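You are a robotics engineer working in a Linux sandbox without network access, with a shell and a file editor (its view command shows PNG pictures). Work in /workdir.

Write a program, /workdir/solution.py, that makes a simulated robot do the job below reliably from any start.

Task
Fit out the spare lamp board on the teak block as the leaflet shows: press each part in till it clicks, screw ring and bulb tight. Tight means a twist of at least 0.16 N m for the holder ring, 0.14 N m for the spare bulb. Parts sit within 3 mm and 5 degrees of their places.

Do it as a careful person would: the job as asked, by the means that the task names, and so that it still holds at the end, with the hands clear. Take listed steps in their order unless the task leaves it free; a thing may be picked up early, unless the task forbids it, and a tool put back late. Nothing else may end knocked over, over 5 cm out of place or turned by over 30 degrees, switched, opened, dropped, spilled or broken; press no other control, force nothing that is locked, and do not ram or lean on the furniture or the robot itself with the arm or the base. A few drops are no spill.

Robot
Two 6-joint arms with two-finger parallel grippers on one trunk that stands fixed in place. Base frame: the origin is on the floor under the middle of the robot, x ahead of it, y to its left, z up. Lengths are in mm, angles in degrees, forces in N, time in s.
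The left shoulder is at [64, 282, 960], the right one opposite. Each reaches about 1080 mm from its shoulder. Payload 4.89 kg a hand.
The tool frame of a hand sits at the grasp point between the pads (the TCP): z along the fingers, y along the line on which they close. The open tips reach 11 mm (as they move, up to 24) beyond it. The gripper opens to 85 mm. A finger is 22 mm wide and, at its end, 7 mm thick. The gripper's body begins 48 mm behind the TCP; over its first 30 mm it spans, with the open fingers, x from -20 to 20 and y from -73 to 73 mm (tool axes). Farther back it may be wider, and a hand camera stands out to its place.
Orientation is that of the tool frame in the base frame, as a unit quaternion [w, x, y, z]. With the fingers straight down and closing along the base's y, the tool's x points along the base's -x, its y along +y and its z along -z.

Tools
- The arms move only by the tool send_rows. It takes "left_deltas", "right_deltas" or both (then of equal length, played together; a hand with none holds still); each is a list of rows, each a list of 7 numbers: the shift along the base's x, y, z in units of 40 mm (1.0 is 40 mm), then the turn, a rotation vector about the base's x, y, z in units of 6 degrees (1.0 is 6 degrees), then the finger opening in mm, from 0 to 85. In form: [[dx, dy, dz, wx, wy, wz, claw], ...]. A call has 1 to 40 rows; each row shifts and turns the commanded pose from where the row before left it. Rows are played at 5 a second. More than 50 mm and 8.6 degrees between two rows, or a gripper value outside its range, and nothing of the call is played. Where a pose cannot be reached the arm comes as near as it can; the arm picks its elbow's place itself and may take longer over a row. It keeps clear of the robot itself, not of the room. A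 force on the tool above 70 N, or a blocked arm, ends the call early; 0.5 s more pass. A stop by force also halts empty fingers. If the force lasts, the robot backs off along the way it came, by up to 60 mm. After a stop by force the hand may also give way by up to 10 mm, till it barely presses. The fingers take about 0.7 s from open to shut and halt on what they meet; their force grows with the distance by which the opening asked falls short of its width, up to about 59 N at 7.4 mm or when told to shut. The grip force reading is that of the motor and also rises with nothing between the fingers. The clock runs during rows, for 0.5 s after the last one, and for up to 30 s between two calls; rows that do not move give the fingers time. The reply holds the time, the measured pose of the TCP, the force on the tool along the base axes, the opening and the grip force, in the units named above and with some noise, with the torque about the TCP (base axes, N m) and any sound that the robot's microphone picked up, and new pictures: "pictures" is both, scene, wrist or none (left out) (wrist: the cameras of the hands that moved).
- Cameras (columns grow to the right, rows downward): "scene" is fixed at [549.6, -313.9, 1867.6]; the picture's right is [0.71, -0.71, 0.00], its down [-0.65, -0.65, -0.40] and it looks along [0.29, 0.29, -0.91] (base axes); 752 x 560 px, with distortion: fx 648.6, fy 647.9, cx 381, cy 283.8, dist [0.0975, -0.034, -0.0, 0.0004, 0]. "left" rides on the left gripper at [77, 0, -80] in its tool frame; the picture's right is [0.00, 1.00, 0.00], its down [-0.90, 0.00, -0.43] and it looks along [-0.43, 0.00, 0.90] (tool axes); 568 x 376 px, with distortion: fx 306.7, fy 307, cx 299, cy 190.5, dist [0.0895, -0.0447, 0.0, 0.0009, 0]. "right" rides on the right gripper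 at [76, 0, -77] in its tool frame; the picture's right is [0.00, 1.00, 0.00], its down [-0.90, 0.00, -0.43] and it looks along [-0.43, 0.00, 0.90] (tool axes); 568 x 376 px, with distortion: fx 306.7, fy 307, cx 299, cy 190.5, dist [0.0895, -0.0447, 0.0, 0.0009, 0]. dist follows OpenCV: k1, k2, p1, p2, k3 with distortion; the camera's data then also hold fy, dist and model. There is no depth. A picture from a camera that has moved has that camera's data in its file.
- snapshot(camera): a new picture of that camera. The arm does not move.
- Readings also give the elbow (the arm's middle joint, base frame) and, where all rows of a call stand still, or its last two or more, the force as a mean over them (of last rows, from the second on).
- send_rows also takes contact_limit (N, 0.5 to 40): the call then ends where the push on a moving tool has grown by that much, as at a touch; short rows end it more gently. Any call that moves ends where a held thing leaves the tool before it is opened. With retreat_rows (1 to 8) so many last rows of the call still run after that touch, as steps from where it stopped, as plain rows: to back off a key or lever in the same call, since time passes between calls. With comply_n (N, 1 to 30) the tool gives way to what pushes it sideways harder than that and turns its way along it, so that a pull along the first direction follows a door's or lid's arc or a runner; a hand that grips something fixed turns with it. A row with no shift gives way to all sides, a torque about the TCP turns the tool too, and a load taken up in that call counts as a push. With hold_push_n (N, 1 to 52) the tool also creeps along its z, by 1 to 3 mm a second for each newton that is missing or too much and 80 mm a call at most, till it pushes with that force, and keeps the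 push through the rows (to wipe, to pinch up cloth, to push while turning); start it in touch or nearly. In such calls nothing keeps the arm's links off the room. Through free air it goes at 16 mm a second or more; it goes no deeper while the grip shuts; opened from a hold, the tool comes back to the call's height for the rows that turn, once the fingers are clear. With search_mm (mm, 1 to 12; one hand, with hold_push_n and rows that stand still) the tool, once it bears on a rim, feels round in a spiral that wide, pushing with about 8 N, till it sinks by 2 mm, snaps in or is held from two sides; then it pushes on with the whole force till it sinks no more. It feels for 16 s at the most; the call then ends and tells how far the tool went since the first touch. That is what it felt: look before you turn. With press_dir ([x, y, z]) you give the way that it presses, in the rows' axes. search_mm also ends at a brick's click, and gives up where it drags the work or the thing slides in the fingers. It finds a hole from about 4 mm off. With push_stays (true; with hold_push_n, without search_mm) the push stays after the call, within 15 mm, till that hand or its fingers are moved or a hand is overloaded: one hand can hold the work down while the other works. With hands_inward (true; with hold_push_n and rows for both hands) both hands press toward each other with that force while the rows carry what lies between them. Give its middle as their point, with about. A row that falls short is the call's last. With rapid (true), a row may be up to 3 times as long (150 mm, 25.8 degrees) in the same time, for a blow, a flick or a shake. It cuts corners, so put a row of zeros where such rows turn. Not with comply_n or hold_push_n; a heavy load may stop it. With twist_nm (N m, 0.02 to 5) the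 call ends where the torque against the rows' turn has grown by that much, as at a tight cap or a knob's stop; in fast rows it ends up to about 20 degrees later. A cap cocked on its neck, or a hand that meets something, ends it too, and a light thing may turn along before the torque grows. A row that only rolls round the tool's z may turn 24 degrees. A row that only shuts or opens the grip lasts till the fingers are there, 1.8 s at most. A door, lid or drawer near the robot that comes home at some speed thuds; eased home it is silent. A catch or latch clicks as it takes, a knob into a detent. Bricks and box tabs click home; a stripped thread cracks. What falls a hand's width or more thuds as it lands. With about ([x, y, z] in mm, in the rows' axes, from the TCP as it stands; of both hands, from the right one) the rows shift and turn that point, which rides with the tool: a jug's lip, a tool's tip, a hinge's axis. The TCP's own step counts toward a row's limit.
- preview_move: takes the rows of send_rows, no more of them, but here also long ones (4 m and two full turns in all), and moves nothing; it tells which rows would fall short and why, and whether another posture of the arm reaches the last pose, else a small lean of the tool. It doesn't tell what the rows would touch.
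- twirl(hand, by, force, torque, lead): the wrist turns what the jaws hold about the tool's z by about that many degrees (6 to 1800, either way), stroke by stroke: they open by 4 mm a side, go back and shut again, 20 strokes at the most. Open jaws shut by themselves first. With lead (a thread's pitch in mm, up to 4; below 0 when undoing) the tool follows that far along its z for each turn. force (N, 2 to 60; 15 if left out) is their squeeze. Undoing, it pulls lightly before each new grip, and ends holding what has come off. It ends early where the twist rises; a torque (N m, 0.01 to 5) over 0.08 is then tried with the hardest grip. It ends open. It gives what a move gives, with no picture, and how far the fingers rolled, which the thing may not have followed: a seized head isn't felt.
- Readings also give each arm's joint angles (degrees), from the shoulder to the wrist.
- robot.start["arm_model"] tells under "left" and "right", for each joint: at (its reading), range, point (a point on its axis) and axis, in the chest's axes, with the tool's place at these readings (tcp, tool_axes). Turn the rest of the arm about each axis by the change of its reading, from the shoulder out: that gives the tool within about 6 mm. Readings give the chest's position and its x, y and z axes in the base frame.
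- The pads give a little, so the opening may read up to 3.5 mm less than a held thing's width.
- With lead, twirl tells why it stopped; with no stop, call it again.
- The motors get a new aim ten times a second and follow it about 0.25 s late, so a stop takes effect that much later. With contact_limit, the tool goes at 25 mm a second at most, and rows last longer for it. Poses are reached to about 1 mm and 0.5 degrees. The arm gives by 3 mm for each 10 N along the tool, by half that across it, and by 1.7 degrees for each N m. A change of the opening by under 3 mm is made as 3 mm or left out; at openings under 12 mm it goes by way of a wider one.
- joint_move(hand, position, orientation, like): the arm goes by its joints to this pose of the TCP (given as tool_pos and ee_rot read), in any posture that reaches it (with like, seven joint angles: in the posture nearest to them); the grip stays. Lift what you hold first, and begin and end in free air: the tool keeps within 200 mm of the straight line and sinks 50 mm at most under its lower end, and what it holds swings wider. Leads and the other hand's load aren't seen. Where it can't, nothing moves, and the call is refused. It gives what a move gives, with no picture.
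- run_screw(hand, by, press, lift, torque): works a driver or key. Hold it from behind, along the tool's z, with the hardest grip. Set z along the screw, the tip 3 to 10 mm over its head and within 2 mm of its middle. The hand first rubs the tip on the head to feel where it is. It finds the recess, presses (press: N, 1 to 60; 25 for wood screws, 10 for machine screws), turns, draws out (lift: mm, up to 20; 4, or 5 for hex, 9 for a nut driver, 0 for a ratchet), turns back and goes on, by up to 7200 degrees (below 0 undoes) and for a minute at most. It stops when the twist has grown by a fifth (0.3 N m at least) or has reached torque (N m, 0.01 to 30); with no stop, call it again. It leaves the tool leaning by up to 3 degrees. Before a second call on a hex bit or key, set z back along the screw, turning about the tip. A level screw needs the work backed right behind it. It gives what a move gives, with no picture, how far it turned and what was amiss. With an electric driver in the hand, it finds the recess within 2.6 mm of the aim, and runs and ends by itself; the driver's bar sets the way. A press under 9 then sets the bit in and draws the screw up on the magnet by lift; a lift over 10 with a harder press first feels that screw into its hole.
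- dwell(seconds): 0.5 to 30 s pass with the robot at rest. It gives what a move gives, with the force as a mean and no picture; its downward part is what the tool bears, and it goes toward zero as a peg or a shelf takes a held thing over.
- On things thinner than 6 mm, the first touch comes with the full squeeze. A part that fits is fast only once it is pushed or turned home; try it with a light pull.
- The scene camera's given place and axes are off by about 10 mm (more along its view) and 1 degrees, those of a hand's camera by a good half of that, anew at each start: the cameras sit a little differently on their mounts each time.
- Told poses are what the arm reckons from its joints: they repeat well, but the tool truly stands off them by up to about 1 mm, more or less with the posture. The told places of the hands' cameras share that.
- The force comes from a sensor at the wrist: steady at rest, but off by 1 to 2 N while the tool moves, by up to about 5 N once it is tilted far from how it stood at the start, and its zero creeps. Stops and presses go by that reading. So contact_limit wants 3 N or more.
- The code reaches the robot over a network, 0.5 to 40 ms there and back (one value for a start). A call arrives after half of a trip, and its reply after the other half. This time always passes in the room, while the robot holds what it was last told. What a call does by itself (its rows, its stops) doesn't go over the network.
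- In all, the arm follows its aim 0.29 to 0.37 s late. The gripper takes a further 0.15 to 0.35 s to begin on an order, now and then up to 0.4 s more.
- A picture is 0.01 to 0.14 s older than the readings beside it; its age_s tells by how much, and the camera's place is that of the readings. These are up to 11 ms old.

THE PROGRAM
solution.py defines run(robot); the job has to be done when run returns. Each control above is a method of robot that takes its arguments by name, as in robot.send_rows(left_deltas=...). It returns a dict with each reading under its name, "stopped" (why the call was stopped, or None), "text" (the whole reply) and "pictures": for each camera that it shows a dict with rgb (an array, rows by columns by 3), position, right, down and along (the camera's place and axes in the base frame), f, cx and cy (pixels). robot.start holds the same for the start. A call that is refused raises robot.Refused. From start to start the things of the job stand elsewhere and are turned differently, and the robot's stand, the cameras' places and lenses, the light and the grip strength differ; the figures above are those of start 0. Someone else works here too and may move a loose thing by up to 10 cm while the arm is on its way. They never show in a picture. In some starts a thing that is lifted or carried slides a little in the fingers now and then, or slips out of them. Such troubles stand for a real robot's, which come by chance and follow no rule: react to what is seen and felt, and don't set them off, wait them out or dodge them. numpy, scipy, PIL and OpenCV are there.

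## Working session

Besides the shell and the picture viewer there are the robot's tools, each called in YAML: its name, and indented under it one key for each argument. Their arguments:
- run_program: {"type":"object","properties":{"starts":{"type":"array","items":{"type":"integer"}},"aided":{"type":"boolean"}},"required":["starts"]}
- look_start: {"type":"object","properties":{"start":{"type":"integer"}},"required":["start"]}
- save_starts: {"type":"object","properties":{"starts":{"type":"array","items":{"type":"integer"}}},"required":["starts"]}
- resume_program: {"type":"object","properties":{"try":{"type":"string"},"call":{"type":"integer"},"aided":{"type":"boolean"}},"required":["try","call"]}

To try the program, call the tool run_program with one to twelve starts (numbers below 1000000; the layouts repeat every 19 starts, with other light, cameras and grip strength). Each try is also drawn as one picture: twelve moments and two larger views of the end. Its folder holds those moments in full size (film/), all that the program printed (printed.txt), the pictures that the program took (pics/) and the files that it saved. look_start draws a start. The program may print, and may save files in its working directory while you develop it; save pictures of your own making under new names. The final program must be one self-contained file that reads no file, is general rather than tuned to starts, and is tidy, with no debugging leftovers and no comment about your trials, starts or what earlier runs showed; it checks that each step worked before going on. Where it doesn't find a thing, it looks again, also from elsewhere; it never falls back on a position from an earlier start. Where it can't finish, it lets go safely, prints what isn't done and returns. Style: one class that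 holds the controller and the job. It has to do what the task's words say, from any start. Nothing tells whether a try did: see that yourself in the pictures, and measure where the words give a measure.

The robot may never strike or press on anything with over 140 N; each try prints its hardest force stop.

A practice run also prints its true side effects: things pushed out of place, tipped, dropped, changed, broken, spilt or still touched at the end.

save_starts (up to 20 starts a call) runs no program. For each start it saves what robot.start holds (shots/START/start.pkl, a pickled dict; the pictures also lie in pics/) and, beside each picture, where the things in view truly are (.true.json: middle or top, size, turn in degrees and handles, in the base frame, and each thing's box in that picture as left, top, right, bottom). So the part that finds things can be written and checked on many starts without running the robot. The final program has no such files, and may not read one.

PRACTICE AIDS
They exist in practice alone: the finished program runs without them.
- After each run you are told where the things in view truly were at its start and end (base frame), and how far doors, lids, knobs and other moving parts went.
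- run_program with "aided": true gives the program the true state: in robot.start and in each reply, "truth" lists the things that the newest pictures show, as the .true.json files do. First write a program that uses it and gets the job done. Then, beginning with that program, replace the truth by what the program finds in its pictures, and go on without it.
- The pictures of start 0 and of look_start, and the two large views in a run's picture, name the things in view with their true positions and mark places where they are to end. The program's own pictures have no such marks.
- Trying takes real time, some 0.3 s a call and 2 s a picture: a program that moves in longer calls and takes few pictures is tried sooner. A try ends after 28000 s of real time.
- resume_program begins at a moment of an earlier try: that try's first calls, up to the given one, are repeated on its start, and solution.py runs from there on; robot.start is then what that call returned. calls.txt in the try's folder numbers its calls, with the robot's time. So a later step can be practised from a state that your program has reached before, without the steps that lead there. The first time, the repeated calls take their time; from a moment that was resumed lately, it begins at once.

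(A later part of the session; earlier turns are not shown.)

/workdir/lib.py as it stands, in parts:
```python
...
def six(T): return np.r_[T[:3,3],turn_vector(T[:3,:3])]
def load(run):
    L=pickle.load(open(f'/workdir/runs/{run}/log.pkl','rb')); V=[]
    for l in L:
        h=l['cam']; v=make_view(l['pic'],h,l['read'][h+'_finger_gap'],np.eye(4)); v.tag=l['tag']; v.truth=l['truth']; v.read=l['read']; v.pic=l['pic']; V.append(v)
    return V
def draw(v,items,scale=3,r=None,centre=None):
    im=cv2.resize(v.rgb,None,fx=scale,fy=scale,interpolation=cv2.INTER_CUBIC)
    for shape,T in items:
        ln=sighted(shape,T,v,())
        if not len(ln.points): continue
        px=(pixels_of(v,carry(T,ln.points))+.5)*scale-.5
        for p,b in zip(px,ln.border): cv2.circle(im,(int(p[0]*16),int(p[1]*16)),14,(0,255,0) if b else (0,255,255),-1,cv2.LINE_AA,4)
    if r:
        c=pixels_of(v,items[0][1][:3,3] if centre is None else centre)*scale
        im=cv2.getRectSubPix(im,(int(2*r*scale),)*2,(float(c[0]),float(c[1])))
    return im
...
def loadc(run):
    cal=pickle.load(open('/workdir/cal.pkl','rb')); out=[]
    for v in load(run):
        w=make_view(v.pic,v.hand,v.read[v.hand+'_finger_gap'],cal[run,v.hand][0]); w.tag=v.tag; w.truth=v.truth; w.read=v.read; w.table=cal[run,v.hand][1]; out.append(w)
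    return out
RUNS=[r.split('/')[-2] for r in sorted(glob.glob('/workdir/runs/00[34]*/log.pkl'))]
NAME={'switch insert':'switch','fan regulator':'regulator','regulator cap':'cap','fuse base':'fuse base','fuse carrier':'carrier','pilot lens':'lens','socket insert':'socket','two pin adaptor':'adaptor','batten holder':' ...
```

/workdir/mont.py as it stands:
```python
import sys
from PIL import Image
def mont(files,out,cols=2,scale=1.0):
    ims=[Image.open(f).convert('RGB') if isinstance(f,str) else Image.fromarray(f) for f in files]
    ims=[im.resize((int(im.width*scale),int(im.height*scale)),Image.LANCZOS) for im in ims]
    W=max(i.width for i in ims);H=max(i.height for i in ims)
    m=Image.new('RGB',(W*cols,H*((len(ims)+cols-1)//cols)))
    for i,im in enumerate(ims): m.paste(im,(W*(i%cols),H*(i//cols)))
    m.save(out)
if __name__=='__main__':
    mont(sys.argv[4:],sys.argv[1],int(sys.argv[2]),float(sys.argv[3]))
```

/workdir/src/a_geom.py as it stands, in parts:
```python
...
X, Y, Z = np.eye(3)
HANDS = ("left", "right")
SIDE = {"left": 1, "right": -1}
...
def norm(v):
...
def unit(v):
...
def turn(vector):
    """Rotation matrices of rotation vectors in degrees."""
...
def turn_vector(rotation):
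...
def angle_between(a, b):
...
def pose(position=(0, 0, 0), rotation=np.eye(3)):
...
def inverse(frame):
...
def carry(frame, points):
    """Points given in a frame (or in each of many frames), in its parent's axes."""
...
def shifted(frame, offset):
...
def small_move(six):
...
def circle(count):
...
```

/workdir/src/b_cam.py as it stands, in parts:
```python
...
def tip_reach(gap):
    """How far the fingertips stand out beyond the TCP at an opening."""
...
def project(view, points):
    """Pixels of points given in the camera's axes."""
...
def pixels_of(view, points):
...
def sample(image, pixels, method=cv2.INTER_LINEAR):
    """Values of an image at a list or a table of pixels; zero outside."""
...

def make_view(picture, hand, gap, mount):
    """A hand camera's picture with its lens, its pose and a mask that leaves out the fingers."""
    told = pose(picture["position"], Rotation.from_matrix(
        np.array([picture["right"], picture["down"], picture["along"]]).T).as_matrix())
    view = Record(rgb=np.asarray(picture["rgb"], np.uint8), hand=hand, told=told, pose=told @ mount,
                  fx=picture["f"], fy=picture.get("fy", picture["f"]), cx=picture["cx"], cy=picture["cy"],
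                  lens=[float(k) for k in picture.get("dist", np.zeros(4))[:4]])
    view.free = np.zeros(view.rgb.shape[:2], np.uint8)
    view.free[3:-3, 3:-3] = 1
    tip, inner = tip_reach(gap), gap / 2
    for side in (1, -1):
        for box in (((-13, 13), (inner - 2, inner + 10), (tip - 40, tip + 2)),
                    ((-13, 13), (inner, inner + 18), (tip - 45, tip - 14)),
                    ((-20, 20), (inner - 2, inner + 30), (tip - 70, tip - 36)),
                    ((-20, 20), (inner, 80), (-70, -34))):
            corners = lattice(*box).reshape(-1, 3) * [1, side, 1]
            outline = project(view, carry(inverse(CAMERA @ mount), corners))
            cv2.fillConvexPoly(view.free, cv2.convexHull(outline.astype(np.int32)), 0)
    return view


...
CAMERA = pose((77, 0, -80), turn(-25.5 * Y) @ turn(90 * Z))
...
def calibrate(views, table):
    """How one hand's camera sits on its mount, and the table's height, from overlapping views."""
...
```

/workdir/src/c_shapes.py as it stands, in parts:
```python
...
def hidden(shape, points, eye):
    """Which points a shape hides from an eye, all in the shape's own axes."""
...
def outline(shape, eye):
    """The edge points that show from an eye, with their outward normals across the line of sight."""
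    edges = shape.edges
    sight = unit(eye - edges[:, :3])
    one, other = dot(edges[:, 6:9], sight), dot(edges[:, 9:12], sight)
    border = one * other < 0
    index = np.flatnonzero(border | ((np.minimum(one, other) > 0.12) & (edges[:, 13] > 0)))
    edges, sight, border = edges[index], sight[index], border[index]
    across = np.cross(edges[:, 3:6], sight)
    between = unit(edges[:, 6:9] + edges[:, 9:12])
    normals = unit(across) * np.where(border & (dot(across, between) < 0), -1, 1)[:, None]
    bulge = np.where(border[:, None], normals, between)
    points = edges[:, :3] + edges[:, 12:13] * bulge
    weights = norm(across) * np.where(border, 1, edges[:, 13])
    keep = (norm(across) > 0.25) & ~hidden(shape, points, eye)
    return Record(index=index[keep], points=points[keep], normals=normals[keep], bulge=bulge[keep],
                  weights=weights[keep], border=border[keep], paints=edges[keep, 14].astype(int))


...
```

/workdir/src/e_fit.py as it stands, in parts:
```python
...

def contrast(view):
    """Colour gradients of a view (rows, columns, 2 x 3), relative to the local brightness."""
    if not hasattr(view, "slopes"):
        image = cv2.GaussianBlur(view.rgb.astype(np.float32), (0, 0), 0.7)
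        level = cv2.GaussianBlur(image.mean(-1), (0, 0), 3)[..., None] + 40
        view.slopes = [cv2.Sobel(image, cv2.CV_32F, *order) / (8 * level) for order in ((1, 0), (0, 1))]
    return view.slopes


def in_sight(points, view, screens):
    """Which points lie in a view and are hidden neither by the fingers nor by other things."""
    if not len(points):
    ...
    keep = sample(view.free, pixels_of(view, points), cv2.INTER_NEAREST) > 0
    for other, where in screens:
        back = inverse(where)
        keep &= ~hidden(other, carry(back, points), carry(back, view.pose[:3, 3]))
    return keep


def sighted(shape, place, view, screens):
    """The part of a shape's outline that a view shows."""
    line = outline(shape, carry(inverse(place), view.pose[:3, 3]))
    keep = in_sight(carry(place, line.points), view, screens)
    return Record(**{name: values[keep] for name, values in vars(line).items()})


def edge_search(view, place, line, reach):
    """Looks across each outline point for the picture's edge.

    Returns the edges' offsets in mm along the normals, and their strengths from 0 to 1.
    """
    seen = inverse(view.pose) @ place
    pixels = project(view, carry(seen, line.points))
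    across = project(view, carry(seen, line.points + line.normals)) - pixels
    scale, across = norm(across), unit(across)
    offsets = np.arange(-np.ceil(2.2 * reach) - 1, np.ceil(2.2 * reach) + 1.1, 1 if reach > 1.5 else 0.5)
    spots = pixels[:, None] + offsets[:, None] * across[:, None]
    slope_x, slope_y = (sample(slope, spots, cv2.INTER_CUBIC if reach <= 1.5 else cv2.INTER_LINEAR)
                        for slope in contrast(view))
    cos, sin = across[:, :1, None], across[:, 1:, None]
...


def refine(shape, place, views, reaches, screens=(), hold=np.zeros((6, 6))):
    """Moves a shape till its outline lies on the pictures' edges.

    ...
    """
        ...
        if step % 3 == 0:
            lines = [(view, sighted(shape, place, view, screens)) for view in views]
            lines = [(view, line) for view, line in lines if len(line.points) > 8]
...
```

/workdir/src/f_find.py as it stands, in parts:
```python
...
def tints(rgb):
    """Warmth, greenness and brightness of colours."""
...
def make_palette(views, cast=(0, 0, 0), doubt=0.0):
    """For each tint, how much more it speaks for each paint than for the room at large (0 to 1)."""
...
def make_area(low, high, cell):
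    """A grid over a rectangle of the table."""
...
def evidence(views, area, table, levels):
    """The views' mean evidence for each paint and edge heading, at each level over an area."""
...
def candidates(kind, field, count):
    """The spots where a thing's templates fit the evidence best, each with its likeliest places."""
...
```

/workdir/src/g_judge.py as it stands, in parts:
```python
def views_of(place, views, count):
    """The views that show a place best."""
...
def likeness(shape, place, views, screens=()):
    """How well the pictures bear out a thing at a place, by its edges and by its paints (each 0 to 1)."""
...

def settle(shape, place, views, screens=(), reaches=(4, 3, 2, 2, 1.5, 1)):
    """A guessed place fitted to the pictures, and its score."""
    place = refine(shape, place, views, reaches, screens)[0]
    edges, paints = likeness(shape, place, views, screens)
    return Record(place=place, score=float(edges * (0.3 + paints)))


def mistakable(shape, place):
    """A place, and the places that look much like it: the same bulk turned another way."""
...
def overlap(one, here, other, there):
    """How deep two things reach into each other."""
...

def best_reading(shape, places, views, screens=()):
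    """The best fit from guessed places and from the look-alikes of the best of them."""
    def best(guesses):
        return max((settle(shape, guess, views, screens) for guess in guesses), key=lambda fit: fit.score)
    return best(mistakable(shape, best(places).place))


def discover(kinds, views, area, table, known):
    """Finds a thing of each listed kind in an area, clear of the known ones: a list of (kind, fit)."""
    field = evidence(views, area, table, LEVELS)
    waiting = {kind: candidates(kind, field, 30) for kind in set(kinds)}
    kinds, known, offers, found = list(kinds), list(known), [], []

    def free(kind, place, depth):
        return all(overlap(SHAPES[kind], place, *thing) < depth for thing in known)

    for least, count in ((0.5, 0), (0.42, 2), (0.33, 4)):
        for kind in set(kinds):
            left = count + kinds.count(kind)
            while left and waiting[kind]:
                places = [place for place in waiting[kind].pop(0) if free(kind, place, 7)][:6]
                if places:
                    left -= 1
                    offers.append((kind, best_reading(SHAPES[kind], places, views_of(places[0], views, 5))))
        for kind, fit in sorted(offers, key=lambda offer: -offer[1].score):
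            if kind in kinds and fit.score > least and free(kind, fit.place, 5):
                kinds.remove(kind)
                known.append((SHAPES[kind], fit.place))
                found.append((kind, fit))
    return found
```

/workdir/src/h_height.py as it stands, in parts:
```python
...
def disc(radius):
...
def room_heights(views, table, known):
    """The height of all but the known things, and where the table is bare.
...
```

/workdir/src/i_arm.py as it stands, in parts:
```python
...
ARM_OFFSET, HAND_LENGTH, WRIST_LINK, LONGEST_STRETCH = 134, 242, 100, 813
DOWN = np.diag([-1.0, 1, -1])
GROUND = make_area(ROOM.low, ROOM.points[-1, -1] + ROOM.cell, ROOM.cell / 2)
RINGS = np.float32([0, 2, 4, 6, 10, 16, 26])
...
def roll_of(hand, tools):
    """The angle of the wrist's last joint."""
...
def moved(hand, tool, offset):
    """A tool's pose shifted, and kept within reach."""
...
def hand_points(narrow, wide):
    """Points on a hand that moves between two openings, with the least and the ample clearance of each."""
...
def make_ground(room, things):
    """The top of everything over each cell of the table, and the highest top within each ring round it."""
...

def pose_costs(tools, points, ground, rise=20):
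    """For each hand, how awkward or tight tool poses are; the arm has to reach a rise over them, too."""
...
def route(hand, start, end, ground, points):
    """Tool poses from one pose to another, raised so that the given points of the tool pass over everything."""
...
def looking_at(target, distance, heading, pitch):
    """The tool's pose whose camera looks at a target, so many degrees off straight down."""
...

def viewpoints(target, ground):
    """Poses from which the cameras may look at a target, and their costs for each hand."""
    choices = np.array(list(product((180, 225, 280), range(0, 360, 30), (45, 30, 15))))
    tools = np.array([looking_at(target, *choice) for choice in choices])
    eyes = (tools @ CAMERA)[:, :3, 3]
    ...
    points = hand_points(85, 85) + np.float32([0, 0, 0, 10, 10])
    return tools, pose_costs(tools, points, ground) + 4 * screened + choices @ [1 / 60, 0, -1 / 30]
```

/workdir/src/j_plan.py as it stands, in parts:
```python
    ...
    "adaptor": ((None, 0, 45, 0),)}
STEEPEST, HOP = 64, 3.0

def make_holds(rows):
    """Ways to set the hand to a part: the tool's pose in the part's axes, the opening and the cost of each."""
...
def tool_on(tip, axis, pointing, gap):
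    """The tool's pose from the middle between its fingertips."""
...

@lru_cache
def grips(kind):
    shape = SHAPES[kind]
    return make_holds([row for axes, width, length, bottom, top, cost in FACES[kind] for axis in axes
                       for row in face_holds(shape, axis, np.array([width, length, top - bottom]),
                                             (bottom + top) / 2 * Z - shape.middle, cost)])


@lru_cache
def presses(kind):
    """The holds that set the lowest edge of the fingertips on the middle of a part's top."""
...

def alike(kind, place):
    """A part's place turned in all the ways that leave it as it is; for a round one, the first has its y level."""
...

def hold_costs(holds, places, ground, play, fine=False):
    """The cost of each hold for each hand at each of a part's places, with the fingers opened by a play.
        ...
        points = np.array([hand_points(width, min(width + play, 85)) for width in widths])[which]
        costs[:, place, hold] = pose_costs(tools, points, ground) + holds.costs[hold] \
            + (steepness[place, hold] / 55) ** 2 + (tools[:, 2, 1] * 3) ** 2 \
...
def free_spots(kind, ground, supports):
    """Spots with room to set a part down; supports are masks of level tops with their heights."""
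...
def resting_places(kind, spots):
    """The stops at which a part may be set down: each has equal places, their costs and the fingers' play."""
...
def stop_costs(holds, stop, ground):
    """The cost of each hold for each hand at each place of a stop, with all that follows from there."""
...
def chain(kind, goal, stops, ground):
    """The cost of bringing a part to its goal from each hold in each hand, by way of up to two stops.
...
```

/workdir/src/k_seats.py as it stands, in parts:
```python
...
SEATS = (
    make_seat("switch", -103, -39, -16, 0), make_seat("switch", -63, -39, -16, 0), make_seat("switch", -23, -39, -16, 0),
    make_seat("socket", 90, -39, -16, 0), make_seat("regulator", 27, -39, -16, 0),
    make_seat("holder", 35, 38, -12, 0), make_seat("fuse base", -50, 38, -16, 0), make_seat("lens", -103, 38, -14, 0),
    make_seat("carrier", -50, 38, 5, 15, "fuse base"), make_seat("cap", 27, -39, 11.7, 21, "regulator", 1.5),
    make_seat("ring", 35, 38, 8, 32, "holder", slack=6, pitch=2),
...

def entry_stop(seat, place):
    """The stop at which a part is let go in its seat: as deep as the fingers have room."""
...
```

```bash
cd /workdir; python - <<'E'
s=open('src/b_cam.py').read()
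s=s.replace('def make_view(picture, hand, gap, mount):','def make_view(picture, tool, gap, mount):')
s=s.replace('''    told = pose(picture["position"], Rotation.from_matrix(
        np.array([picture["right"], picture["down"], picture["along"]]).T).as_matrix())
    view = Record(rgb=np.asarray(picture["rgb"], np.uint8), hand=hand, told=told, pose=told @ mount,''','''    told = told_pose(picture)
    view = Record(rgb=np.asarray(picture["rgb"], np.uint8), told=told, pose=told @ mount,''')
s=s.replace('outline = project(view, carry(inverse(CAMERA @ mount), corners))','outline = pixels_of(view, carry(tool, corners))')
s=s.replace('def make_view(','''def told_pose(picture):
    axes = np.array([picture["right"], picture["down"], picture["along"]]).T
    return pose(picture["position"], Rotation.from_matrix(axes).as_matrix())


def make_view(''')
open('src/b_cam.py','w').write(s)

s=open('lib.py').read()
s=s.replace("def load(run):","def tool_of(read,h): return pose(read[h+'_tool_pos'],Rotation.from_quat(np.roll(read[h+'_ee_rot'],-1)).as_matrix())\ndef load(run):")
s=s.replace("v=make_view(l['pic'],h,l['read'][h+'_finger_gap'],np.eye(4));","v=make_view(l['pic'],tool_of(l['read'],h),l['read'][h+'_finger_gap'],np.eye(4)); v.hand=h;")
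s=s.replace("w=make_view(v.pic,v.hand,v.read[v.hand+'_finger_gap'],cal[run,v.hand][0]);","w=make_view(v.pic,tool_of(v.read,v.hand),v.read[v.hand+'_finger_gap'],cal[run,v.hand][0]); w.hand=v.hand;")
open('lib.py','w').write(s)

s=open('src/e_fit.py').read()
a=s.index('def sighted('); b=s.index('def edge_search')
s=s[:a]+'''def sighted(shape, place, view, screens):
    """The part of a shape's outline that a view shows."""
    line = outline(shape, carry(inverse(place), view.pose[:3, 3]))
    keep = in_sight(carry(place, line.points), view, screens)
    return Record(points=line.points[keep], normals=line.normals[keep], weights=line.weights[keep])


def sighted_with(shape, riders, place, view, screens):
    """The outline of a shape and of the things that ride on it, in the shape's axes."""
    members = [(shape, np.eye(4)), *riders]
    placed = [(member, place @ offset) for member, offset in members]
    rows = []
    for index, (_, offset) in enumerate(members):
        line = sighted(*placed[index], view, [*screens, *placed[:index], *placed[index + 1:]])
        rows.append(np.c_[carry(offset, line.points), line.normals @ offset[:3, :3].T, line.weights])
    rows = np.vstack(rows)
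    return Record(points=rows[:, :3], normals=rows[:, 3:6], weights=rows[:, 6])


'''+s[b:]
s=s.replace('def refine(shape, place, views, reaches, screens=(), hold=np.zeros((6, 6))):','def refine(shape, place, views, reaches, screens=(), hold=UNHELD, riders=()):')
s=s.replace('lines = [(view, sighted(shape, place, view, screens)) for view in views]','lines = [(view, sighted_with(shape, riders, place, view, screens)) for view in views]')
s=s.replace('def contrast(view):','UNHELD = np.zeros((6, 6))\n\n\ndef contrast(view):')
s=s.replace('''    for other, where in screens:
        back = inverse(where)
        keep &= ~hidden(other, carry(back, points), carry(back, view.pose[:3, 3]))
''','''    for other, where in screens:
        back = inverse(where)
        keep[keep] = ~hidden(other, carry(back, points[keep]), carry(back, view.pose[:3, 3]))
''')
open('src/e_fit.py','w').write(s)

s=open('src/c_shapes.py').read()
s=s.replace('''    return Record(index=index[keep], points=points[keep], normals=normals[keep], bulge=bulge[keep],
                  weights=weights[keep], border=border[keep], paints=edges[keep, 14].astype(int))''','''    return Record(points=points[keep], normals=normals[keep], weights=weights[keep])''')
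s=s.replace('''    index = np.flatnonzero(border | ((np.minimum(one, other) > 0.12) & (edges[:, 13] > 0)))
    edges, sight, border = edges[index], sight[index], border[index]''','''    shown = border | ((np.minimum(one, other) > 0.12) & (edges[:, 13] > 0))
    edges, sight, border = edges[shown], sight[shown], border[shown]''')
open('src/c_shapes.py','w').write(s)
s=open('lib.py').read()
s=s.replace("for p,b in zip(px,ln.border): cv2.circle(im,(int(p[0]*16),int(p[1]*16)),14,(0,255,0) if b else (0,255,255),-1,cv2.LINE_AA,4)","for p in px: cv2.circle(im,(int(p[0]*16),int(p[1]*16)),14,(0,255,0),-1,cv2.LINE_AA,4)")
open('lib.py','w').write(s)

s=open('src/g_judge.py').read()
s=s.replace('''def settle(shape, place, views, screens=(), reaches=(4, 3, 2, 2, 1.5, 1)):
    """A guessed place fitted to the pictures, and its score."""
    place = refine(shape, place, views, reaches, screens)[0]
    edges, paints = likeness(shape, place, views, screens)
    return Record(place=place, score=float(edges * (0.3 + paints)))
''','''def score_of(shape, place, views, screens=()):
    edges, paints = likeness(shape, place, views, screens)
    return float(edges * (0.3 + paints))


def settle(shape, place, views, screens=(), reaches=(4, 3, 2, 2, 1.5, 1), hold=UNHELD):
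    """A guessed place fitted to the pictures, and its score."""
    place = refine(shape, place, views, reaches, screens, hold)[0]
    return Record(place=place, score=score_of(shape, place, views, screens))


def rocker_evidence(place, views, screens):
    """How much better a switch's rocker fits as it is placed than turned end for end."""
    shape, sums = SHAPES["switch"], []
    for guess, view in product((place, place @ pose(rotation=turn(180 * Z))), views):
        line = sighted(shape, guess, view, screens)
        rocker = (line.points + shape.middle)[:, 2] > 27.3
        sums.append(edge_search(view, guess, line, 1.2)[1] @ (line.weights * rocker) if rocker.any() else 0)
    return sum(sums[:len(views)]) - sum(sums[len(views):])
''')
a=s.index('def best_reading'); 
s=s[:a]+'''def best_reading(shape, places, views, screens=()):
    """The best fit from guessed places and from the look-alikes of the best of them."""
    def best(guesses):
        return max((settle(shape, guess, views, screens) for guess in guesses), key=lambda fit: fit.score)
    fit = best(mistakable(shape, best(places).place))
    if shape is SHAPES["switch"] and rocker_evidence(fit.place, views, screens) < 0:
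        fit.place = fit.place @ pose(rotation=turn(180 * Z))
    if shape is SHAPES["ring"] and fit.place[2, 2] < 0:
        fit.place = fit.place @ pose(rotation=DOWN)
    return fit


def discover(kinds, views, area, table, known, hints=()):
    """Finds a thing of each listed kind in an area, clear of the known ones; hints are things that may be there."""
    field = evidence(views, area, table, LEVELS)
    waiting = {kind: candidates(kind, field, 30) for kind in set(kinds)}
    kinds, known, found = list(kinds), list(known), []

    def offer(kind, places):
        fit = best_reading(SHAPES[kind], places, views_of(places[0], views, 5))
        return Record(kind=kind, place=fit.place, score=fit.score)

    def free(kind, place, depth):
        return all(overlap(SHAPES[kind], place, *thing) < depth for thing in known)

    def fits(part):
        hinted = any(hint.kind == part.kind and norm((hint.place - part.place)[:3, 3]) < 6 for hint in hints)
        return free(part.kind, part.place, 12 if hinted else 5)

    offers = [offer(hint.kind, [hint.place]) for hint in hints if hint.kind in kinds]
    for least, count in ((0.5, 0), (0.42, 2), (0.33, 4)):
        for kind in set(kinds):
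            left = count + kinds.count(kind)
            while left and waiting[kind]:
                places = [place for place in waiting[kind].pop(0) if free(kind, place, 7)][:6]
                if places:
                    left -= 1
                    offers.append(offer(kind, places))
        for part in sorted(offers, key=lambda part: -part.score):
            if part.kind in kinds and part.score > least and fits(part):
                kinds.remove(part.kind)
                known.append((SHAPES[part.kind], part.place))
                found.append(part)
    return found
'''
open('src/g_judge.py','w').write(s)
s=open('src/i_arm.py').read()
s=s.replace('DOWN = np.diag([-1.0, 1, -1])\n','')
open('src/i_arm.py','w').write(s)
s=open('src/a_geom.py').read()
s=s.replace('HANDS = (','DOWN = np.diag([-1.0, 1, -1])\nHANDS = (')
open('src/a_geom.py','w').write(s)
E
grep -n "hidden(" src/*.py | head; cat runs/010_start5/printed.txt | head -20 | cut -c1-260; ls runs/010_start5 runs/010_start5/pics | head -20; head -5 runs/010_start5/calls.txt | cut -c1-200
```

```text
src/c_shapes.py:139:def hidden(shape, points, eye):
src/c_shapes.py:167:    keep = (norm(across) > 0.25) & ~hidden(shape, points, eye)
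src/c_shapes.py:176:    return skin[~hidden(shape, skin[:, :3], eye)]
src/e_fit.py:24:        keep[keep] = ~hidden(other, carry(back, points[keep]), carry(back, view.pose[:3, 3]))
twirl t228 [768.5, 24.9, 830.2] F [-0.2, 0.2, 0.3] Mz 0.0 g 67.2  ['fingers rolled: 600.0', 'strokes: 5']
r-87/814 h113 j35.7
0.04 0.04 0.04 0.04 r-110/814 h113 j-108.9 0.02 0.04 0.04 0.05 r-135/814 h113 j-84.8 0.05 0.04 0.04 0.04 r-159/814 h113 j-60.9 0.04 0.04 0.05 0.12 r178/813 h113 j-37.0 0.16 0.14 0.14 0.16 r154/813 h106 j-13.1 0.15 0.16 0.21 0.21 r131/813 h88 j11.2 0.27 0.22 0.
0.1 0.11 -0.11 stopped in row 3 (right hand): the torque grew by the amount r108/813 h65 j36.1
0.15 -0.11 -0.11 stopped in row 3 (right hand): the torque grew by the amount r108/813 h65 j36.5
0.2 -0.11 -0.14 stopped in row 3 (right hand): the torque grew by the amount r107/813 h64 j37.1
0.3 -0.11 0.12  r93/813 h50 j51.6
0.5 0.12 0.15  r78/813 h35 j66.7
twirl 0.2 t289 [767.4, 24.1, 830.5] F [0.5, -0.5, -0.1] Mz 0.01 g 69.4 the twist at the wrist rose to the torque asked for ['fingers rolled: 1.0', 'strokes: 2']
r77/813 h33 j68.3
twirl 0.3 t303 [766.9, 23.5, 830.5] F [0.2, -0.4, 0.0] Mz 0.01 g 69.4 the twist at the wrist rose to the torque asked for ['fingers rolled: 1.0', 'strokes: 2']
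r72/813 h27 j75.7
twirl 0.5 t317 [766.8, 23.5, 831.0] F [0.6, -0.3, 0.1] Mz 0.01 g 69.4 the twist at the wrist rose to the torque asked for ['fingers rolled: 6.0', 'strokes: 2']
r64/813 h21 j92.6
-0.14 -0.16 -0.13 -0.12 r87/813 h31 j69.2 -0.12 -0.08 -0.02 -0.02 r112/814 h33 j44.9 -0.02 -0.03 -0.03 -0.03 r136/814 h33 j20.7
runs/010_start5:
calls.txt
film
film.png
pics
printed.txt
solution.py

runs/010_start5/pics:
120_scene.json
120_scene.png
123_scene.json
123_scene.png
130_scene.json
130_scene.png
135_scene.json
135_scene.png
140_scene.json
140_scene.png
145_scene.json
1 0.1 s snapshot
2 0.1 s snapshot
3 2.1 s send_rows
4 4.0 s send_rows
5 6.3 s send_rows
```

```bash
cd /workdir; cat > src/l_job.py <<'E'


TABLE_GUESS = 760
SURVEY = (  # where the left camera looks (x, y), from how far, with which heading and pitch; the right mirrors it
    (680, 450, 300, 0, 5), (860, 430, 320, 0, 25), (780, 330, 300, 60, 15), (700, 150, 300, 0, 10),
    (860, 110, 320, 0, 25), (730, -20, 320, -90, 20), (730, 110, 300, -90, 10), (730, 230, 300, -90, 5),
    (730, 350, 300, -90, 5), (730, 470, 300, -90, 5))
BOARDS = ("switch board", "lamp board")
FLAT = np.diag([0, 0, 1e3, 1e8, 1e8, 0])
STEADY = np.diag([2, 2, 20, 3e6, 3e6, 1e3])
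SEEN = 0.3


class LampFitter:
    """Drives the robot, keeps track of the things on the table and does the job."""

    def __init__(self, robot):
        self.robot = robot
        self.hand, self.opening, self.load = None, 85.0, None
        self.clicks = self.surveys = 0
        self.note(robot.start)
        self.cameras = {}
        self.table = TABLE_GUESS
        self.room = np.full(ROOM.size, TABLE_GUESS, np.float32)
        self.bare = np.zeros(ROOM.size, np.uint8)
        self.places = {}
        self.loose = []
        self.fitted = []
        self.random = np.random.default_rng(0)

    # ------------------------------------------------------------ moving

    def note(self, reply):
        self.reply = reply
        self.tools = {hand: pose(reply[f"{hand}_tool_pos"],
                                 Rotation.from_quat(np.roll(reply[f"{hand}_ee_rot"], -1)).as_matrix()) for hand in HANDS}
        self.clicks += any(line.startswith("heard") and ("snap" in line or "click" in line)
                           for line in reply.get("text", "").splitlines())

    @property
    def tool(self):
        return self.tools[self.hand]

    @property
    def gap(self):
        return self.reply[f"{self.hand}_finger_gap"]

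    def send(self, rows, **options):
        """Plays rows with the working hand and watches what it holds; tells why the call stopped, if it did."""
        rows = [[*map(float, row), float(self.opening)] for row in rows]
        self.note(self.robot.send_rows(**{f"{self.hand}_deltas": rows}, **options))
        if self.load and self.gap < self.load.width - 6:
            part, place = self.load.part, self.tool @ self.load.grip
            part.place, self.load = shifted(place, (self.table + 20 - place[2, 3]) * Z), None
            raise RuntimeError(f"the {part.kind} slipped out of the fingers")
        return self.reply["stopped"]

    def rows_to(self, goals, step):
        rows, here = [], self.tool
        for there in goals:
            shift, spin = there[:3, 3] - here[:3, 3], turn_vector(there[:3, :3] @ here[:3, :3].T)
            count = int(max(norm(shift) / step, norm(spin) / 8.4)) + 1
            rows += [np.r_[shift / 40, spin / 6] / count] * count
            here = there
        return rows

    def move(self, *goals, step=30, rest=1):
        """Moves through free air."""
        rows = self.rows_to(goals, step) + [np.zeros(6)] * rest
        for first in range(0, len(rows), 40):
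            if self.send(rows[first:first + 40]):
                raise RuntimeError(f"a move was stopped: {self.reply['stopped']}")
        if norm((self.tool - goals[-1])[:3, 3]) > 12:
            raise RuntimeError("the arm fell short of its goal")

    def feel(self, goal, force):
        """Moves gently toward a goal; tells how far short of it a touch stopped the hand."""
        stopped = self.send(self.rows_to([goal], 4.5)[:40], contact_limit=force)
        return norm((self.tool - goal)[:3, 3]) if stopped else 0.0

    def rise(self, height):
        self.move(moved(self.hand, self.tool, height * Z), step=15, rest=0)

    def set_fingers(self, opening):
        self.opening = opening
        self.send(np.zeros((3, 6)))

    def travel(self, goal, opening=None, rest=1):
        """Goes to a pose over everything that stands on the table."""
        self.opening = self.opening if opening is None else opening
        points = hand_points(*sorted((round(self.gap), round(self.opening))))[:, :3]
        if self.load:
            points = np.vstack([points, carry(self.load.grip, SHAPES[self.load.part.kind].points[::9])])
        self.move(*route(self.hand, self.tool, goal, self.ground(), points), rest=rest)

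    def park(self):
        self.travel(pose((400, 520 * SIDE[self.hand], 1050), DOWN), 85, rest=0)

    def work_with(self, hand):
        if self.hand not in (None, hand):
            self.park()
        self.hand = hand

    def idle_costs(self):
        """A small cost for each hand that is not at work."""
        return np.array([0.4 * (hand != self.hand) for hand in HANDS])

    # ------------------------------------------------------------ what stands where

    def riders(self):
        """The fitted parts, in the block's axes."""
        return [(SHAPES[part.kind], part.offset) for part in self.fitted]

    def furniture(self):
        things = [(SHAPES[kind], place) for kind, place in self.places.items()]
        return things + [(shape, self.places["block"] @ offset) for shape, offset in self.riders()]

    def things(self, without=None):
        """All known things that are not in the hand."""
        return self.furniture() + [(SHAPES[part.kind], part.place) for part in self.loose
                                   if part is not without and not (self.load and part is self.load.part)]

    def around(self, part):
        return [(shape, place) for shape, place in self.things(part)
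                if norm((place - part.place)[:3, 3]) < shape.radius + SHAPES[part.kind].radius + 50]

    def ground(self, without=None):
        return make_ground(self.room, self.things(without))

    def supports(self):
        """The level tops on which a part may be set down."""
        tops = [(cv2.resize(self.bare, GROUND.size[::-1], interpolation=cv2.INTER_NEAREST) > 0, self.table)]
        for board in BOARDS:
            inside = np.abs(carry(inverse(self.places[board]), GROUND.points + self.table * Z)) < SHAPES[board].hull.max(0)
            tops.append((inside[..., :2].all(-1), self.table + BOARD_THICKNESS))
        return tops

    def seat_place(self, seat):
        """Where a part is to end, going by where its host truly sits."""
        offset = seat.place
        for host in self.fitted:
            if host.kind == seat.host:
                offset = shifted(offset, (host.offset - host.seat.place)[:3, 3] * [1, 1, 0])
        return self.places["block"] @ offset

    # ------------------------------------------------------------ looking

    def snapshot(self):
        return self.robot.snapshot(camera=self.hand)["pictures"][self.hand]

    def look(self):
        camera, picture = self.cameras[self.hand], self.snapshot()
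        self.tools[self.hand] = told_pose(picture) @ inverse(camera.place)
        view = make_view(picture, self.tool, self.gap, camera.mount)
        view.palette, view.cast = camera.palette, camera.cast
        return view

    def sweep(self, hand):
        """Pictures of one half of the table; the first sweep also calibrates the hand's camera."""
        self.work_with(hand)
        shots = []
        for station in SURVEY:
            x, y, distance, heading, pitch = station + min(self.surveys, 1) * self.random.uniform(-1, 1, 5) * [25, 40, 0, 20, 5]
            goal = looking_at(np.array([x, y * SIDE[hand], TABLE_GUESS]), distance, heading * SIDE[hand], pitch)
            self.travel(moved(hand, goal, 0 * Z), 85)
            shots.append((self.snapshot(), self.tool, self.gap))
        if hand not in self.cameras:
            mount, table, _ = calibrate([make_view(*shot, np.eye(4)) for shot in shots], TABLE_GUESS)
            places = np.array([inverse(tool) @ told_pose(picture) for picture, tool, _ in shots])
            place = pose(places[:, :3, 3].mean(0), Rotation.from_matrix(places[:, :3, :3]).mean().as_matrix())
            self.cameras[hand] = Record(mount=mount, table=table, place=place, cast=np.zeros(3))
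        return [make_view(*shot, self.cameras[hand].mount) for shot in shots]

    def tune_colours(self, sweeps):
        """Takes each camera's colour cast from the pine boards, once their places are known."""
        for hand, views in sweeps.items():
            camera = self.cameras[hand]
            if self.places:
                spots = np.vstack([carry(self.places[board], SHAPES[board].skin[SHAPES[board].skin[:, 5] > 0.9, :3][::7])
                                   for board in BOARDS])
                shown = [(view, spots[in_sight(spots, view, ())]) for view in views]
                colours = np.vstack([sample(view.rgb, pixels_of(view, points)) for view, points in shown if len(points)])
                camera.cast = np.median(tints(colours[None])[0], 0) - TINTS["pine"][0]
            camera.palette = make_palette(views, camera.cast, doubt=not self.places)
            for view in views:
                view.palette, view.cast = camera.palette, camera.cast

    def survey(self):
        """Looks the whole table over: the block, the boards, the loose parts and the height of all else."""
        sweeps = {hand: self.sweep(hand) for hand in sorted(HANDS, key=lambda hand: hand != self.hand)}
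        views = sum(sweeps.values(), [])
        self.surveys += 1
        self.table = np.mean([camera.table for camera in self.cameras.values()])
        self.tune_colours(sweeps)
        field = evidence(views, make_area((500, -560), (1050, 560), 5), self.table, [BOARD_THICKNESS, BLOCK_HEIGHT])
        for kind in ("block", *BOARDS):
            guesses = candidates(kind, field, 1)[0][:1] + ([self.places[kind]] if kind in self.places else [])
            fits = [refine(SHAPES[kind], guess, views_of(guess, views, 6), (6, 4, 3, 2, 1.5, 1), hold=FLAT,
                           riders=self.riders() if kind == "block" else ()) for guess in guesses]
            self.places[kind] = max(fits, key=lambda fit: fit[1])[0]
        self.tune_colours(sweeps)
        waiting = SEATS[len(self.fitted):]
        hints = [*self.loose, Record(kind="bulb", place=self.places["lamp board"] @ pose(BULB_IN_CUP)),
                 Record(kind=waiting[0].kind, place=shifted(self.seat_place(waiting[0]), waiting[0].slack * Z))]
        self.loose = discover([seat.kind for seat in waiting], views, make_area((480, -620), (1040, 660), 2.5),
                              self.table, self.furniture(), hints)
        heights, bare = room_heights(views, self.table, self.things())
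        self.room = (heights + self.table).astype(np.float32)
        self.bare = cv2.erode(cv2.morphologyEx(bare.astype(np.uint8), cv2.MORPH_CLOSE, disc(4)), disc(2))

    def close_ups(self, part, hand=None):
        """Two pictures of a part from well apart."""
        target = part.place[:3, 3]
        tools, costs = viewpoints(target, self.ground(part), SHAPES[part.kind].radius)
        sights = (tools @ CAMERA)[:, :3, 3] - target
        parallel = (np.maximum(65 - angle_between(sights[:, None], sights), 0) / 18) ** 2
        costs = costs + self.random.uniform(0, 0.3, costs.shape) + self.idle_costs()[:, None]
        totals = []
        for name, cost in zip(HANDS, costs):
            rolls = roll_of(name, tools)
            turning = np.abs(rolls - roll_of(name, self.tools[name]))[:, None] + np.abs(rolls - rolls[:, None])
            totals.append(cost + cost[:, None] + parallel + turning / 200 + 20 * (hand not in (None, name)))
        which, *pair = np.unravel_index(np.argmin(totals), np.shape(totals))
        if not np.isfinite(np.min(totals)):
            raise RuntimeError(f"the cameras cannot get near the {part.kind}")
        self.work_with(HANDS[which])
        views = []
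        for tool in tools[pair]:
            self.travel(tool, 85)
            views.append(self.look())
        return views

    def refit_block(self, views, screens=()):
        """Corrects the block's place; tells whether the pictures bear it out."""
        place, found = refine(BLOCK, self.places["block"], views, (5, 3, 2, 1.5, 1, 1), screens, STEADY, self.riders())
        if found > 0.2:
            self.places["block"] = place
        return found > 0.2

    def locate(self, part, hand=None):
        """Measures a part's place from close by; gives the pictures, or None where the part is not there."""
        shape = SHAPES[part.kind]
        for _ in range(3):
            aim, views = part.place[:3, 3], self.close_ups(part, hand)
            if norm((aim - self.places["block"][:3, 3])[:2]) < 140:
                self.refit_block(views, [(shape, part.place)])
            screens = self.around(part)
            rough = refine(shape, part.place, views, (9, 7, 5), screens)[0]
            fit = best_reading(shape, [part.place, rough], views, screens)
            if fit.score < SEEN:
                area = make_area(aim - 130, aim + 130, 2.5)
                fit = next(iter(discover([part.kind], views, area, self.table, self.things(part))), None)
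            if not fit:
                return None
            part.place, part.score = fit.place, fit.score
            if norm(part.place[:3, 3] - aim) < 30:
                return views
        return None

    def regard_load(self, view):
        """Measures how the held part lies in the fingers, where it may have slid."""
        shape, grip = SHAPES[self.load.part.kind], self.load.grip
        axes = np.kron(np.eye(2), self.tool[:3, :3])
        hold = axes @ np.diag([15, 300, 15, 3e5, 1e4, 3e5]) @ axes.T
        slides = [(0, 0, 0), (5, 0, 0), (-5, 0, 0), (0, 6, 0), (0, 0, 12), (0, 0, -12)]
        pads = pose((tip_reach(self.load.width) - 5) * Z)
        fits = [settle(shape, self.tool @ pads @ small_move([x, 0, z, 0, angle, 0]) @ inverse(pads) @ grip, [view],
                       reaches=(6, 4, 3, 2, 1.5, 1.5), hold=hold) for x, z, angle in slides]
        fits[0].score *= 1.15
        self.load.grip = inverse(self.tool) @ max(fits, key=lambda fit: fit.score).place
        return fits

    # ------------------------------------------------------------ handling

    def plan_pick(self, part, seat):
        """The hand, hold and opening that begin the best way of a part to its seat, and the stops on that way."""
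        holds, ground, places = grips(part.kind), self.ground(part), alike(part.kind, part.place)
        plays = (14, 8)
        take = np.array([hold_costs(holds, places, ground, play) + (14 - play) / 5 for play in plays])
        take += self.idle_costs()[:, None, None] + part.tries * self.random.uniform(0, 0.7, take.shape)
        goal, stops = entry_stop(seat, self.seat_place(seat)), []
        total = take + chain(part.kind, goal, stops, ground)[:, None]
        if not total.min() < take.min() + HOP + 1:
            stops = resting_places(part.kind, free_spots(part.kind, ground, self.supports()))
            total = take + chain(part.kind, goal, stops, ground)[:, None]
        if not np.isfinite(total.min()):
            raise RuntimeError(f"there is no way to take the {part.kind} to its seat")
        play, hand, place, hold = np.unravel_index(total.argmin(), total.shape)
        width = holds.widths[hold]
        return Record(hand=HANDS[hand], tool=inverse(part.place) @ places[place] @ holds.poses[hold], width=width,
                      opening=min(width + plays[play], 85), stops=stops, cost=total.min())

    def pick(self, part, plan, views):
        shape, screens = SHAPES[part.kind], self.around(part)
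        goal = part.place @ plan.tool
        upward = unit(Z - goal[2, 1] * goal[:3, 1])
        self.travel(moved(self.hand, goal, 40 * upward), plan.opening, rest=2)
        view = self.look()
        fit = settle(shape, part.place, [*views, view, view], screens, (3, 2, 1.5, 1))
        if score_of(shape, fit.place, [view], screens) < 0.5 * SEEN:
            raise RuntimeError(f"the {part.kind} is no longer where it was")
        part.place, goal = fit.place, fit.place @ plan.tool
        self.move(moved(self.hand, goal, 20 * upward), step=15, rest=0)
        if self.feel(goal, 6) > 2.5:
            raise RuntimeError(f"the fingers met something on their way to the {part.kind}")
        before = self.tool
        self.set_fingers(plan.width - 9)
        if not -4.5 < self.gap - plan.width < 2.5:
            self.set_fingers(plan.opening)
            raise RuntimeError(f"the fingers did not get a proper hold of the {part.kind}")
        slide = (inverse(goal) @ before)[:3, 3] * [1, 0, 1]
        self.load = Record(part=part, width=plan.width, grip=inverse(plan.tool @ pose(slide)), stops=plan.stops)
        self.move(moved(self.hand, self.tool, 20 * upward), step=10, rest=0)
        self.rise(25)

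    def next_stop(self, seat):
        """Where to let go of the held part, given how it lies in the fingers: at its seat, if any, or on the way."""
        load, ground, hand = self.load, self.ground(), HANDS.index(self.hand)
        hold = make_holds([(inverse(load.grip), load.width, 0)])
        goal = entry_stop(seat, self.seat_place(seat))
        entries = [goal] if load.part.misses < 2 else []
        if not load.stops and not any(np.isfinite(stop_costs(hold, stop, ground)[hand].min()) for stop in entries):
            load.stops = resting_places(seat.kind, free_spots(seat.kind, ground, self.supports()))
            chain(seat.kind, goal, load.stops, ground)
        offers = [(stop_costs(hold, stop, ground)[hand, :, 0], stop) for stop in entries + load.stops]
        costs, stop = min(offers, key=lambda offer: offer[0].min(), default=(np.array([np.inf]), None))
        if not np.isfinite(costs.min()):
            raise RuntimeError(f"there is no place to set the {seat.kind} down")
        return stop.places[costs.argmin()], stop.final

    def holding_at(self, place, height=0.0):
        """The tool's pose that brings the held part over a place."""
        return moved(self.hand, place @ inverse(self.load.grip), height * Z)

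    def let_go(self):
        load, self.load = self.load, None
        load.part.place = self.tool @ load.grip
        self.set_fingers(min(load.width + 8, 85))
        self.rise(35)

    def set_down(self, place):
        """Sets the held part on a level top; tells whether it did."""
        grip = self.load.grip
        self.travel(self.holding_at(place, 25), rest=2)
        self.regard_load(self.look())
        if self.has_slid(grip):
            return False
        self.move(self.holding_at(place, 6), step=10, rest=0)
        self.feel(self.holding_at(place, -2.5), 3.5)
        self.let_go()
        return True

    def has_slid(self, grip):
        change = self.load.grip @ inverse(grip)
        return norm(change[:3, 3]) > 2.5 or norm(turn_vector(change[:3, :3])) > 5

    def enter(self, seat, place):
        """Guides the held part into its seat and lets it go there; tells whether it did."""
        part, grip = self.load.part, self.load.grip
        entry = inverse(self.seat_place(seat)) @ place
        depth = seat.depth - entry[2, 3]
        self.travel(self.holding_at(place, depth + 25), rest=2)
        views = []
        for height in (4, 3, 3, 3):
            views = [*views[:1], self.look()]
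            self.regard_load(views[-1])
            if self.has_slid(grip):
                return False
            if not self.refit_block(views[-1:], [(SHAPES[part.kind], self.tool @ self.load.grip)]):
                raise RuntimeError("the block is no longer where it was")
            place = self.seat_place(seat) @ entry
            off = (self.holding_at(place, depth + height) - self.tool)[:3, 3]
            if norm(off[:2]) < 0.6 and abs(off[2]) < 2:
                break
            self.move(self.holding_at(place, depth + height), step=10, rest=2)
        goal = self.holding_at(place)
        self.send(self.rows_to([shifted(goal, (self.tool - goal)[2, 3] * Z)], 10))
        short = self.feel(goal, 5)
        if depth - short < 3.5:
            self.send(np.zeros((3, 6)), hold_push_n=10, search_mm=4, press_dir=[0, 0, -1])
            short = (self.tool - goal)[2, 3]
        if depth - short < 3.5:
            part.misses += 1
            self.rise(20)
            return False
        self.let_go()
        return True

    def deliver(self, seat):
        """Takes the held part to its seat, or a stop nearer to it."""
        self.load.part.misses = 0
        for _ in range(6):
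            place, final = self.next_stop(seat)
            if self.enter(seat, place) if final else self.set_down(place):
                return
        raise RuntimeError(f"the {seat.kind} keeps sliding in the fingers")

    def sits_in(self, part, seat):
        """Whether a part has entered its seat the right way round."""
        offsets = inverse(self.seat_place(seat)) @ alike(part.kind, part.place)
        offset = offsets[offsets[:, 0, 0].argmax()]
        foot = carry(offset, -SHAPES[part.kind].middle) + SHAPES[part.kind].middle
        return norm(foot[:2]) < 4 and -4 < foot[2] < seat.depth - 2 and norm(turn_vector(offset[:3, :3])) < 18

    def best_hold(self, part, holds, place, play):
        """Takes the hand that best reaches one of some holds on a part; gives the tool's pose and the opening."""
        costs = hold_costs(holds, place[None], self.ground(part), play, rise=3)[:, 0] + self.idle_costs()[:, None]
        costs += part.tries * self.random.uniform(0, 0.3, costs.shape)
        if not np.isfinite(costs.min()):
            raise RuntimeError(f"neither hand reaches the {part.kind}")
        hand, hold = np.unravel_index(costs.argmin(), costs.shape)
        self.work_with(HANDS[hand])
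        return place @ holds.poses[hold], holds.widths[hold]

    def press(self, part, seat):
        """Presses a part home with the fingertips; tells whether it clicked."""
        place = self.seat_place(seat)
        height = max((part.place - place)[2, 3], 0)
        tool, opening = self.best_hold(part, presses(part.kind), shifted(place, 2 * Z), 0)
        self.travel(moved(self.hand, tool, (height + 8) * Z), opening, rest=3)
        self.feel(shifted(tool, -5 * Z), 4)
        for force in (25, 38, 52):
            self.send(np.zeros((8, 6)), hold_push_n=force, press_dir=[0, 0, -1])
            if self.clicks > part.clicks:
                break
        self.rise(30)
        return self.clicks > part.clicks

    def screw(self, part, seat):
        """Screws a part down till the twist holds; tells whether it ran the length of its thread."""
        place = shifted(self.seat_place(seat), (part.place - self.seat_place(seat))[2, 3] * Z)
        tool, width = self.best_hold(part, twists(part.kind), place, 10)
        self.travel(moved(self.hand, tool, 25 * Z), width + 14)
        self.move(moved(self.hand, tool, 12 * Z), step=10, rest=1)
        if self.feel(tool, 6) > 3:
            raise RuntimeError(f"the fingers met something on their way to the {part.kind}")
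        for _ in range(2):
            self.note(self.robot.twirl(hand=self.hand, by=900, force=20, torque=TIGHT, lead=seat.pitch))
            if self.reply["stopped"]:
                break
        tight = "torque" in (self.reply["stopped"] or "")
        self.opening = width + 14
        self.rise(40)
        return tight and self.locate(part, self.hand) and (part.place - self.seat_place(seat))[2, 3] < 2.5

    def recover(self):
        """Lowers whatever the hand holds till it bears, lets go and draws back."""
        if self.load:
            self.feel(shifted(self.tool, -170 * Z), 4)
            self.let_go()
        else:
            self.rise(40)

    # ------------------------------------------------------------ the steps

    def choose(self, seat):
        """The loose part for a seat: of several alike, the one that is easiest to take."""
        def trouble(part):
            costs = hold_costs(grips(part.kind), alike(part.kind, part.place), self.ground(part), 14)
            return -np.inf if self.sits_in(part, seat) else costs.min() + part.tries - 9 * part.moved

        parts = [part for part in self.loose if part.kind == seat.kind]
        return min(parts, key=trouble) if len(parts) > 1 else next(iter(parts), None)

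    def advance(self, seat):
        """Looks at the part for a seat and takes the next step with it; tells whether it is fitted."""
        part = self.choose(seat)
        views = part and self.locate(part)
        if not views:
            self.survey()
            return False
        if self.sits_in(part, seat):
            if not (self.screw if seat.pitch else self.press)(part, seat):
                raise RuntimeError(f"the {part.kind} is not fast yet")
            part.seat, part.offset = seat, self.fitted_offset(part, seat)
            self.loose = [other for other in self.loose if other is not part]
            self.fitted.append(part)
            return True
        plan = self.plan_pick(part, seat)
        if plan.hand != self.hand:
            views = self.locate(part, plan.hand)
            plan = views and self.plan_pick(part, seat)
        if plan:
            self.work_with(plan.hand)
            self.pick(part, plan, views)
            part.moved, part.clicks = True, self.clicks
            self.deliver(seat)
        return False

    def fitted_offset(self, part, seat):
        """A fastened part's place on the block, within the play of its seat."""
        return shifted(seat.place, np.clip((inverse(self.places["block"]) @ part.place - seat.place)[:3, 3], -0.6, 0.6)
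                       * [1, 1, 0])

    def fit(self, seat):
        for _ in range(14):
            try:
                if self.advance(seat):
                    return True
            except (RuntimeError, self.robot.Refused) as trouble:
                print(f"{seat.kind}: {trouble}")
                for part in self.loose:
                    part.tries += part.kind == seat.kind
                self.recover()
        return False

    def run(self):
        self.work_with("right")
        self.work_with("left")
        self.survey()
        for seat in SEATS:
            if not self.fit(seat):
                break
        self.park()
        missing = [seat.kind for seat in SEATS[len(self.fitted):]]
        print("Not fitted: " + ", ".join(missing) if missing else "The lamp board is fitted out.")


def run(robot):
    LampFitter(robot).run()
E
python - <<'E'
s=open('/workdir/src/k_seats.py').read()
s=s.replace('''def entry_stop''','''BULB_IN_CUP = (50, 70, 45)
TIGHT = 0.25


def entry_stop''')
open('/workdir/src/k_seats.py','w').write(s)
s=open('/workdir/src/j_plan.py').read()
s=s.replace('''STEEPEST, HOP''','''TWISTS = {"ring": (46.2, (5,)), "bulb": (54.4, (60, 52))}  # the width, and heights at which the fingertips may end
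STEEPEST, HOP''')
s=s.replace('''def alike(''','''@lru_cache
def twists(kind):
    """The holds from straight above, or all but, in which a part is screwed down."""
    width, heights = TWISTS[kind]
    return make_holds([(tool_on(height * Z - SHAPES[kind].middle, axis, turn(lean * axis) @ -Z, width), width,
                        abs(lean) + (heights[0] - height) / 10)
                       for height, axis, lean in product(heights, circle(12), (0, 1.5, -1.5, 3, -3))])


def alike(''')
s=s.replace('def hold_costs(holds, places, ground, play, fine=False):','def hold_costs(holds, places, ground, play, fine=False, rise=20):')
s=s.replace('pose_costs(tools, points, ground) + holds.costs[hold]','pose_costs(tools, points, ground, rise) + holds.costs[hold]')
open('/workdir/src/j_plan.py','w').write(s)
s=open('/workdir/src/i_arm.py').read()
s=s.replace('def pose_costs(tools, points, ground, rise=20):','def pose_costs(tools, points, ground, rise):')
s=s.replace('''def viewpoints(target, ground):
    """Poses from which the cameras may look at a target, and their costs for each hand."""
    choices = np.array(list(product((180, 225, 280), range(0, 360, 30), (45, 30, 15))))
    tools = np.array([looking_at(target, *choice) for choice in choices])''','''def viewpoints(target, ground, radius):
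    """Poses from which the cameras may look at a thing of some size, and their costs for each hand."""
    choices = np.array(list(product((150, 195, 250), range(0, 360, 30), (45, 30, 15))))
    tools = np.array([looking_at(target, distance + radius, *angles) for distance, *angles in choices])''')
s=s.replace("pose_costs(tools, points, ground) + 4 * screened","pose_costs(tools, points, ground, 0) + 4 * screened")
open('/workdir/src/i_arm.py','w').write(s)
s=open('/workdir/src/g_judge.py').read()
s=s.replace("return Record(kind=kind, place=fit.place, score=fit.score)","return Record(kind=kind, place=fit.place, score=fit.score, tries=0, moved=False, clicks=0)")
open('/workdir/src/g_judge.py','w').write(s)
E
python - <<'E'
import sys; sys.path.insert(0,'/workdir')
from lib import *
F=pickle.load(open('/workdir/found.pkl','rb'))
for r,d in F.items():
    for n,T in d['found']:
        if n=='bulb' and T[2,2]>.9: print(r,(inverse(d['big']['lamp board'])@T)[:3,3], T[2,3]-d['table'])
print({k:round(s.height,1) for k,s in SHAPES.items()})
E
```

```text
003_start3 [47.45 69.23 47.13] 60.16029154105706
004_start1 [47.81 69.29 47.76] 60.79243045708108
{'block': np.float64(36.0), 'switch board': np.float64(20.0), 'lamp board': np.float64(26.0), 'switch': np.float64(31.9), 'socket': np.float64(34.0), 'regulator': np.float64(37.0), 'holder': np.float64(44.0), 'fuse base': np.float64(31.0), 'lens': np.float64(32.0), 'carrier': np.float64(29.0), 'cap': np.float64(18.0), 'ring': np.float64(18.0), 'adaptor': np.float64(45.0), 'bulb': np.float64(99.9)}
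```

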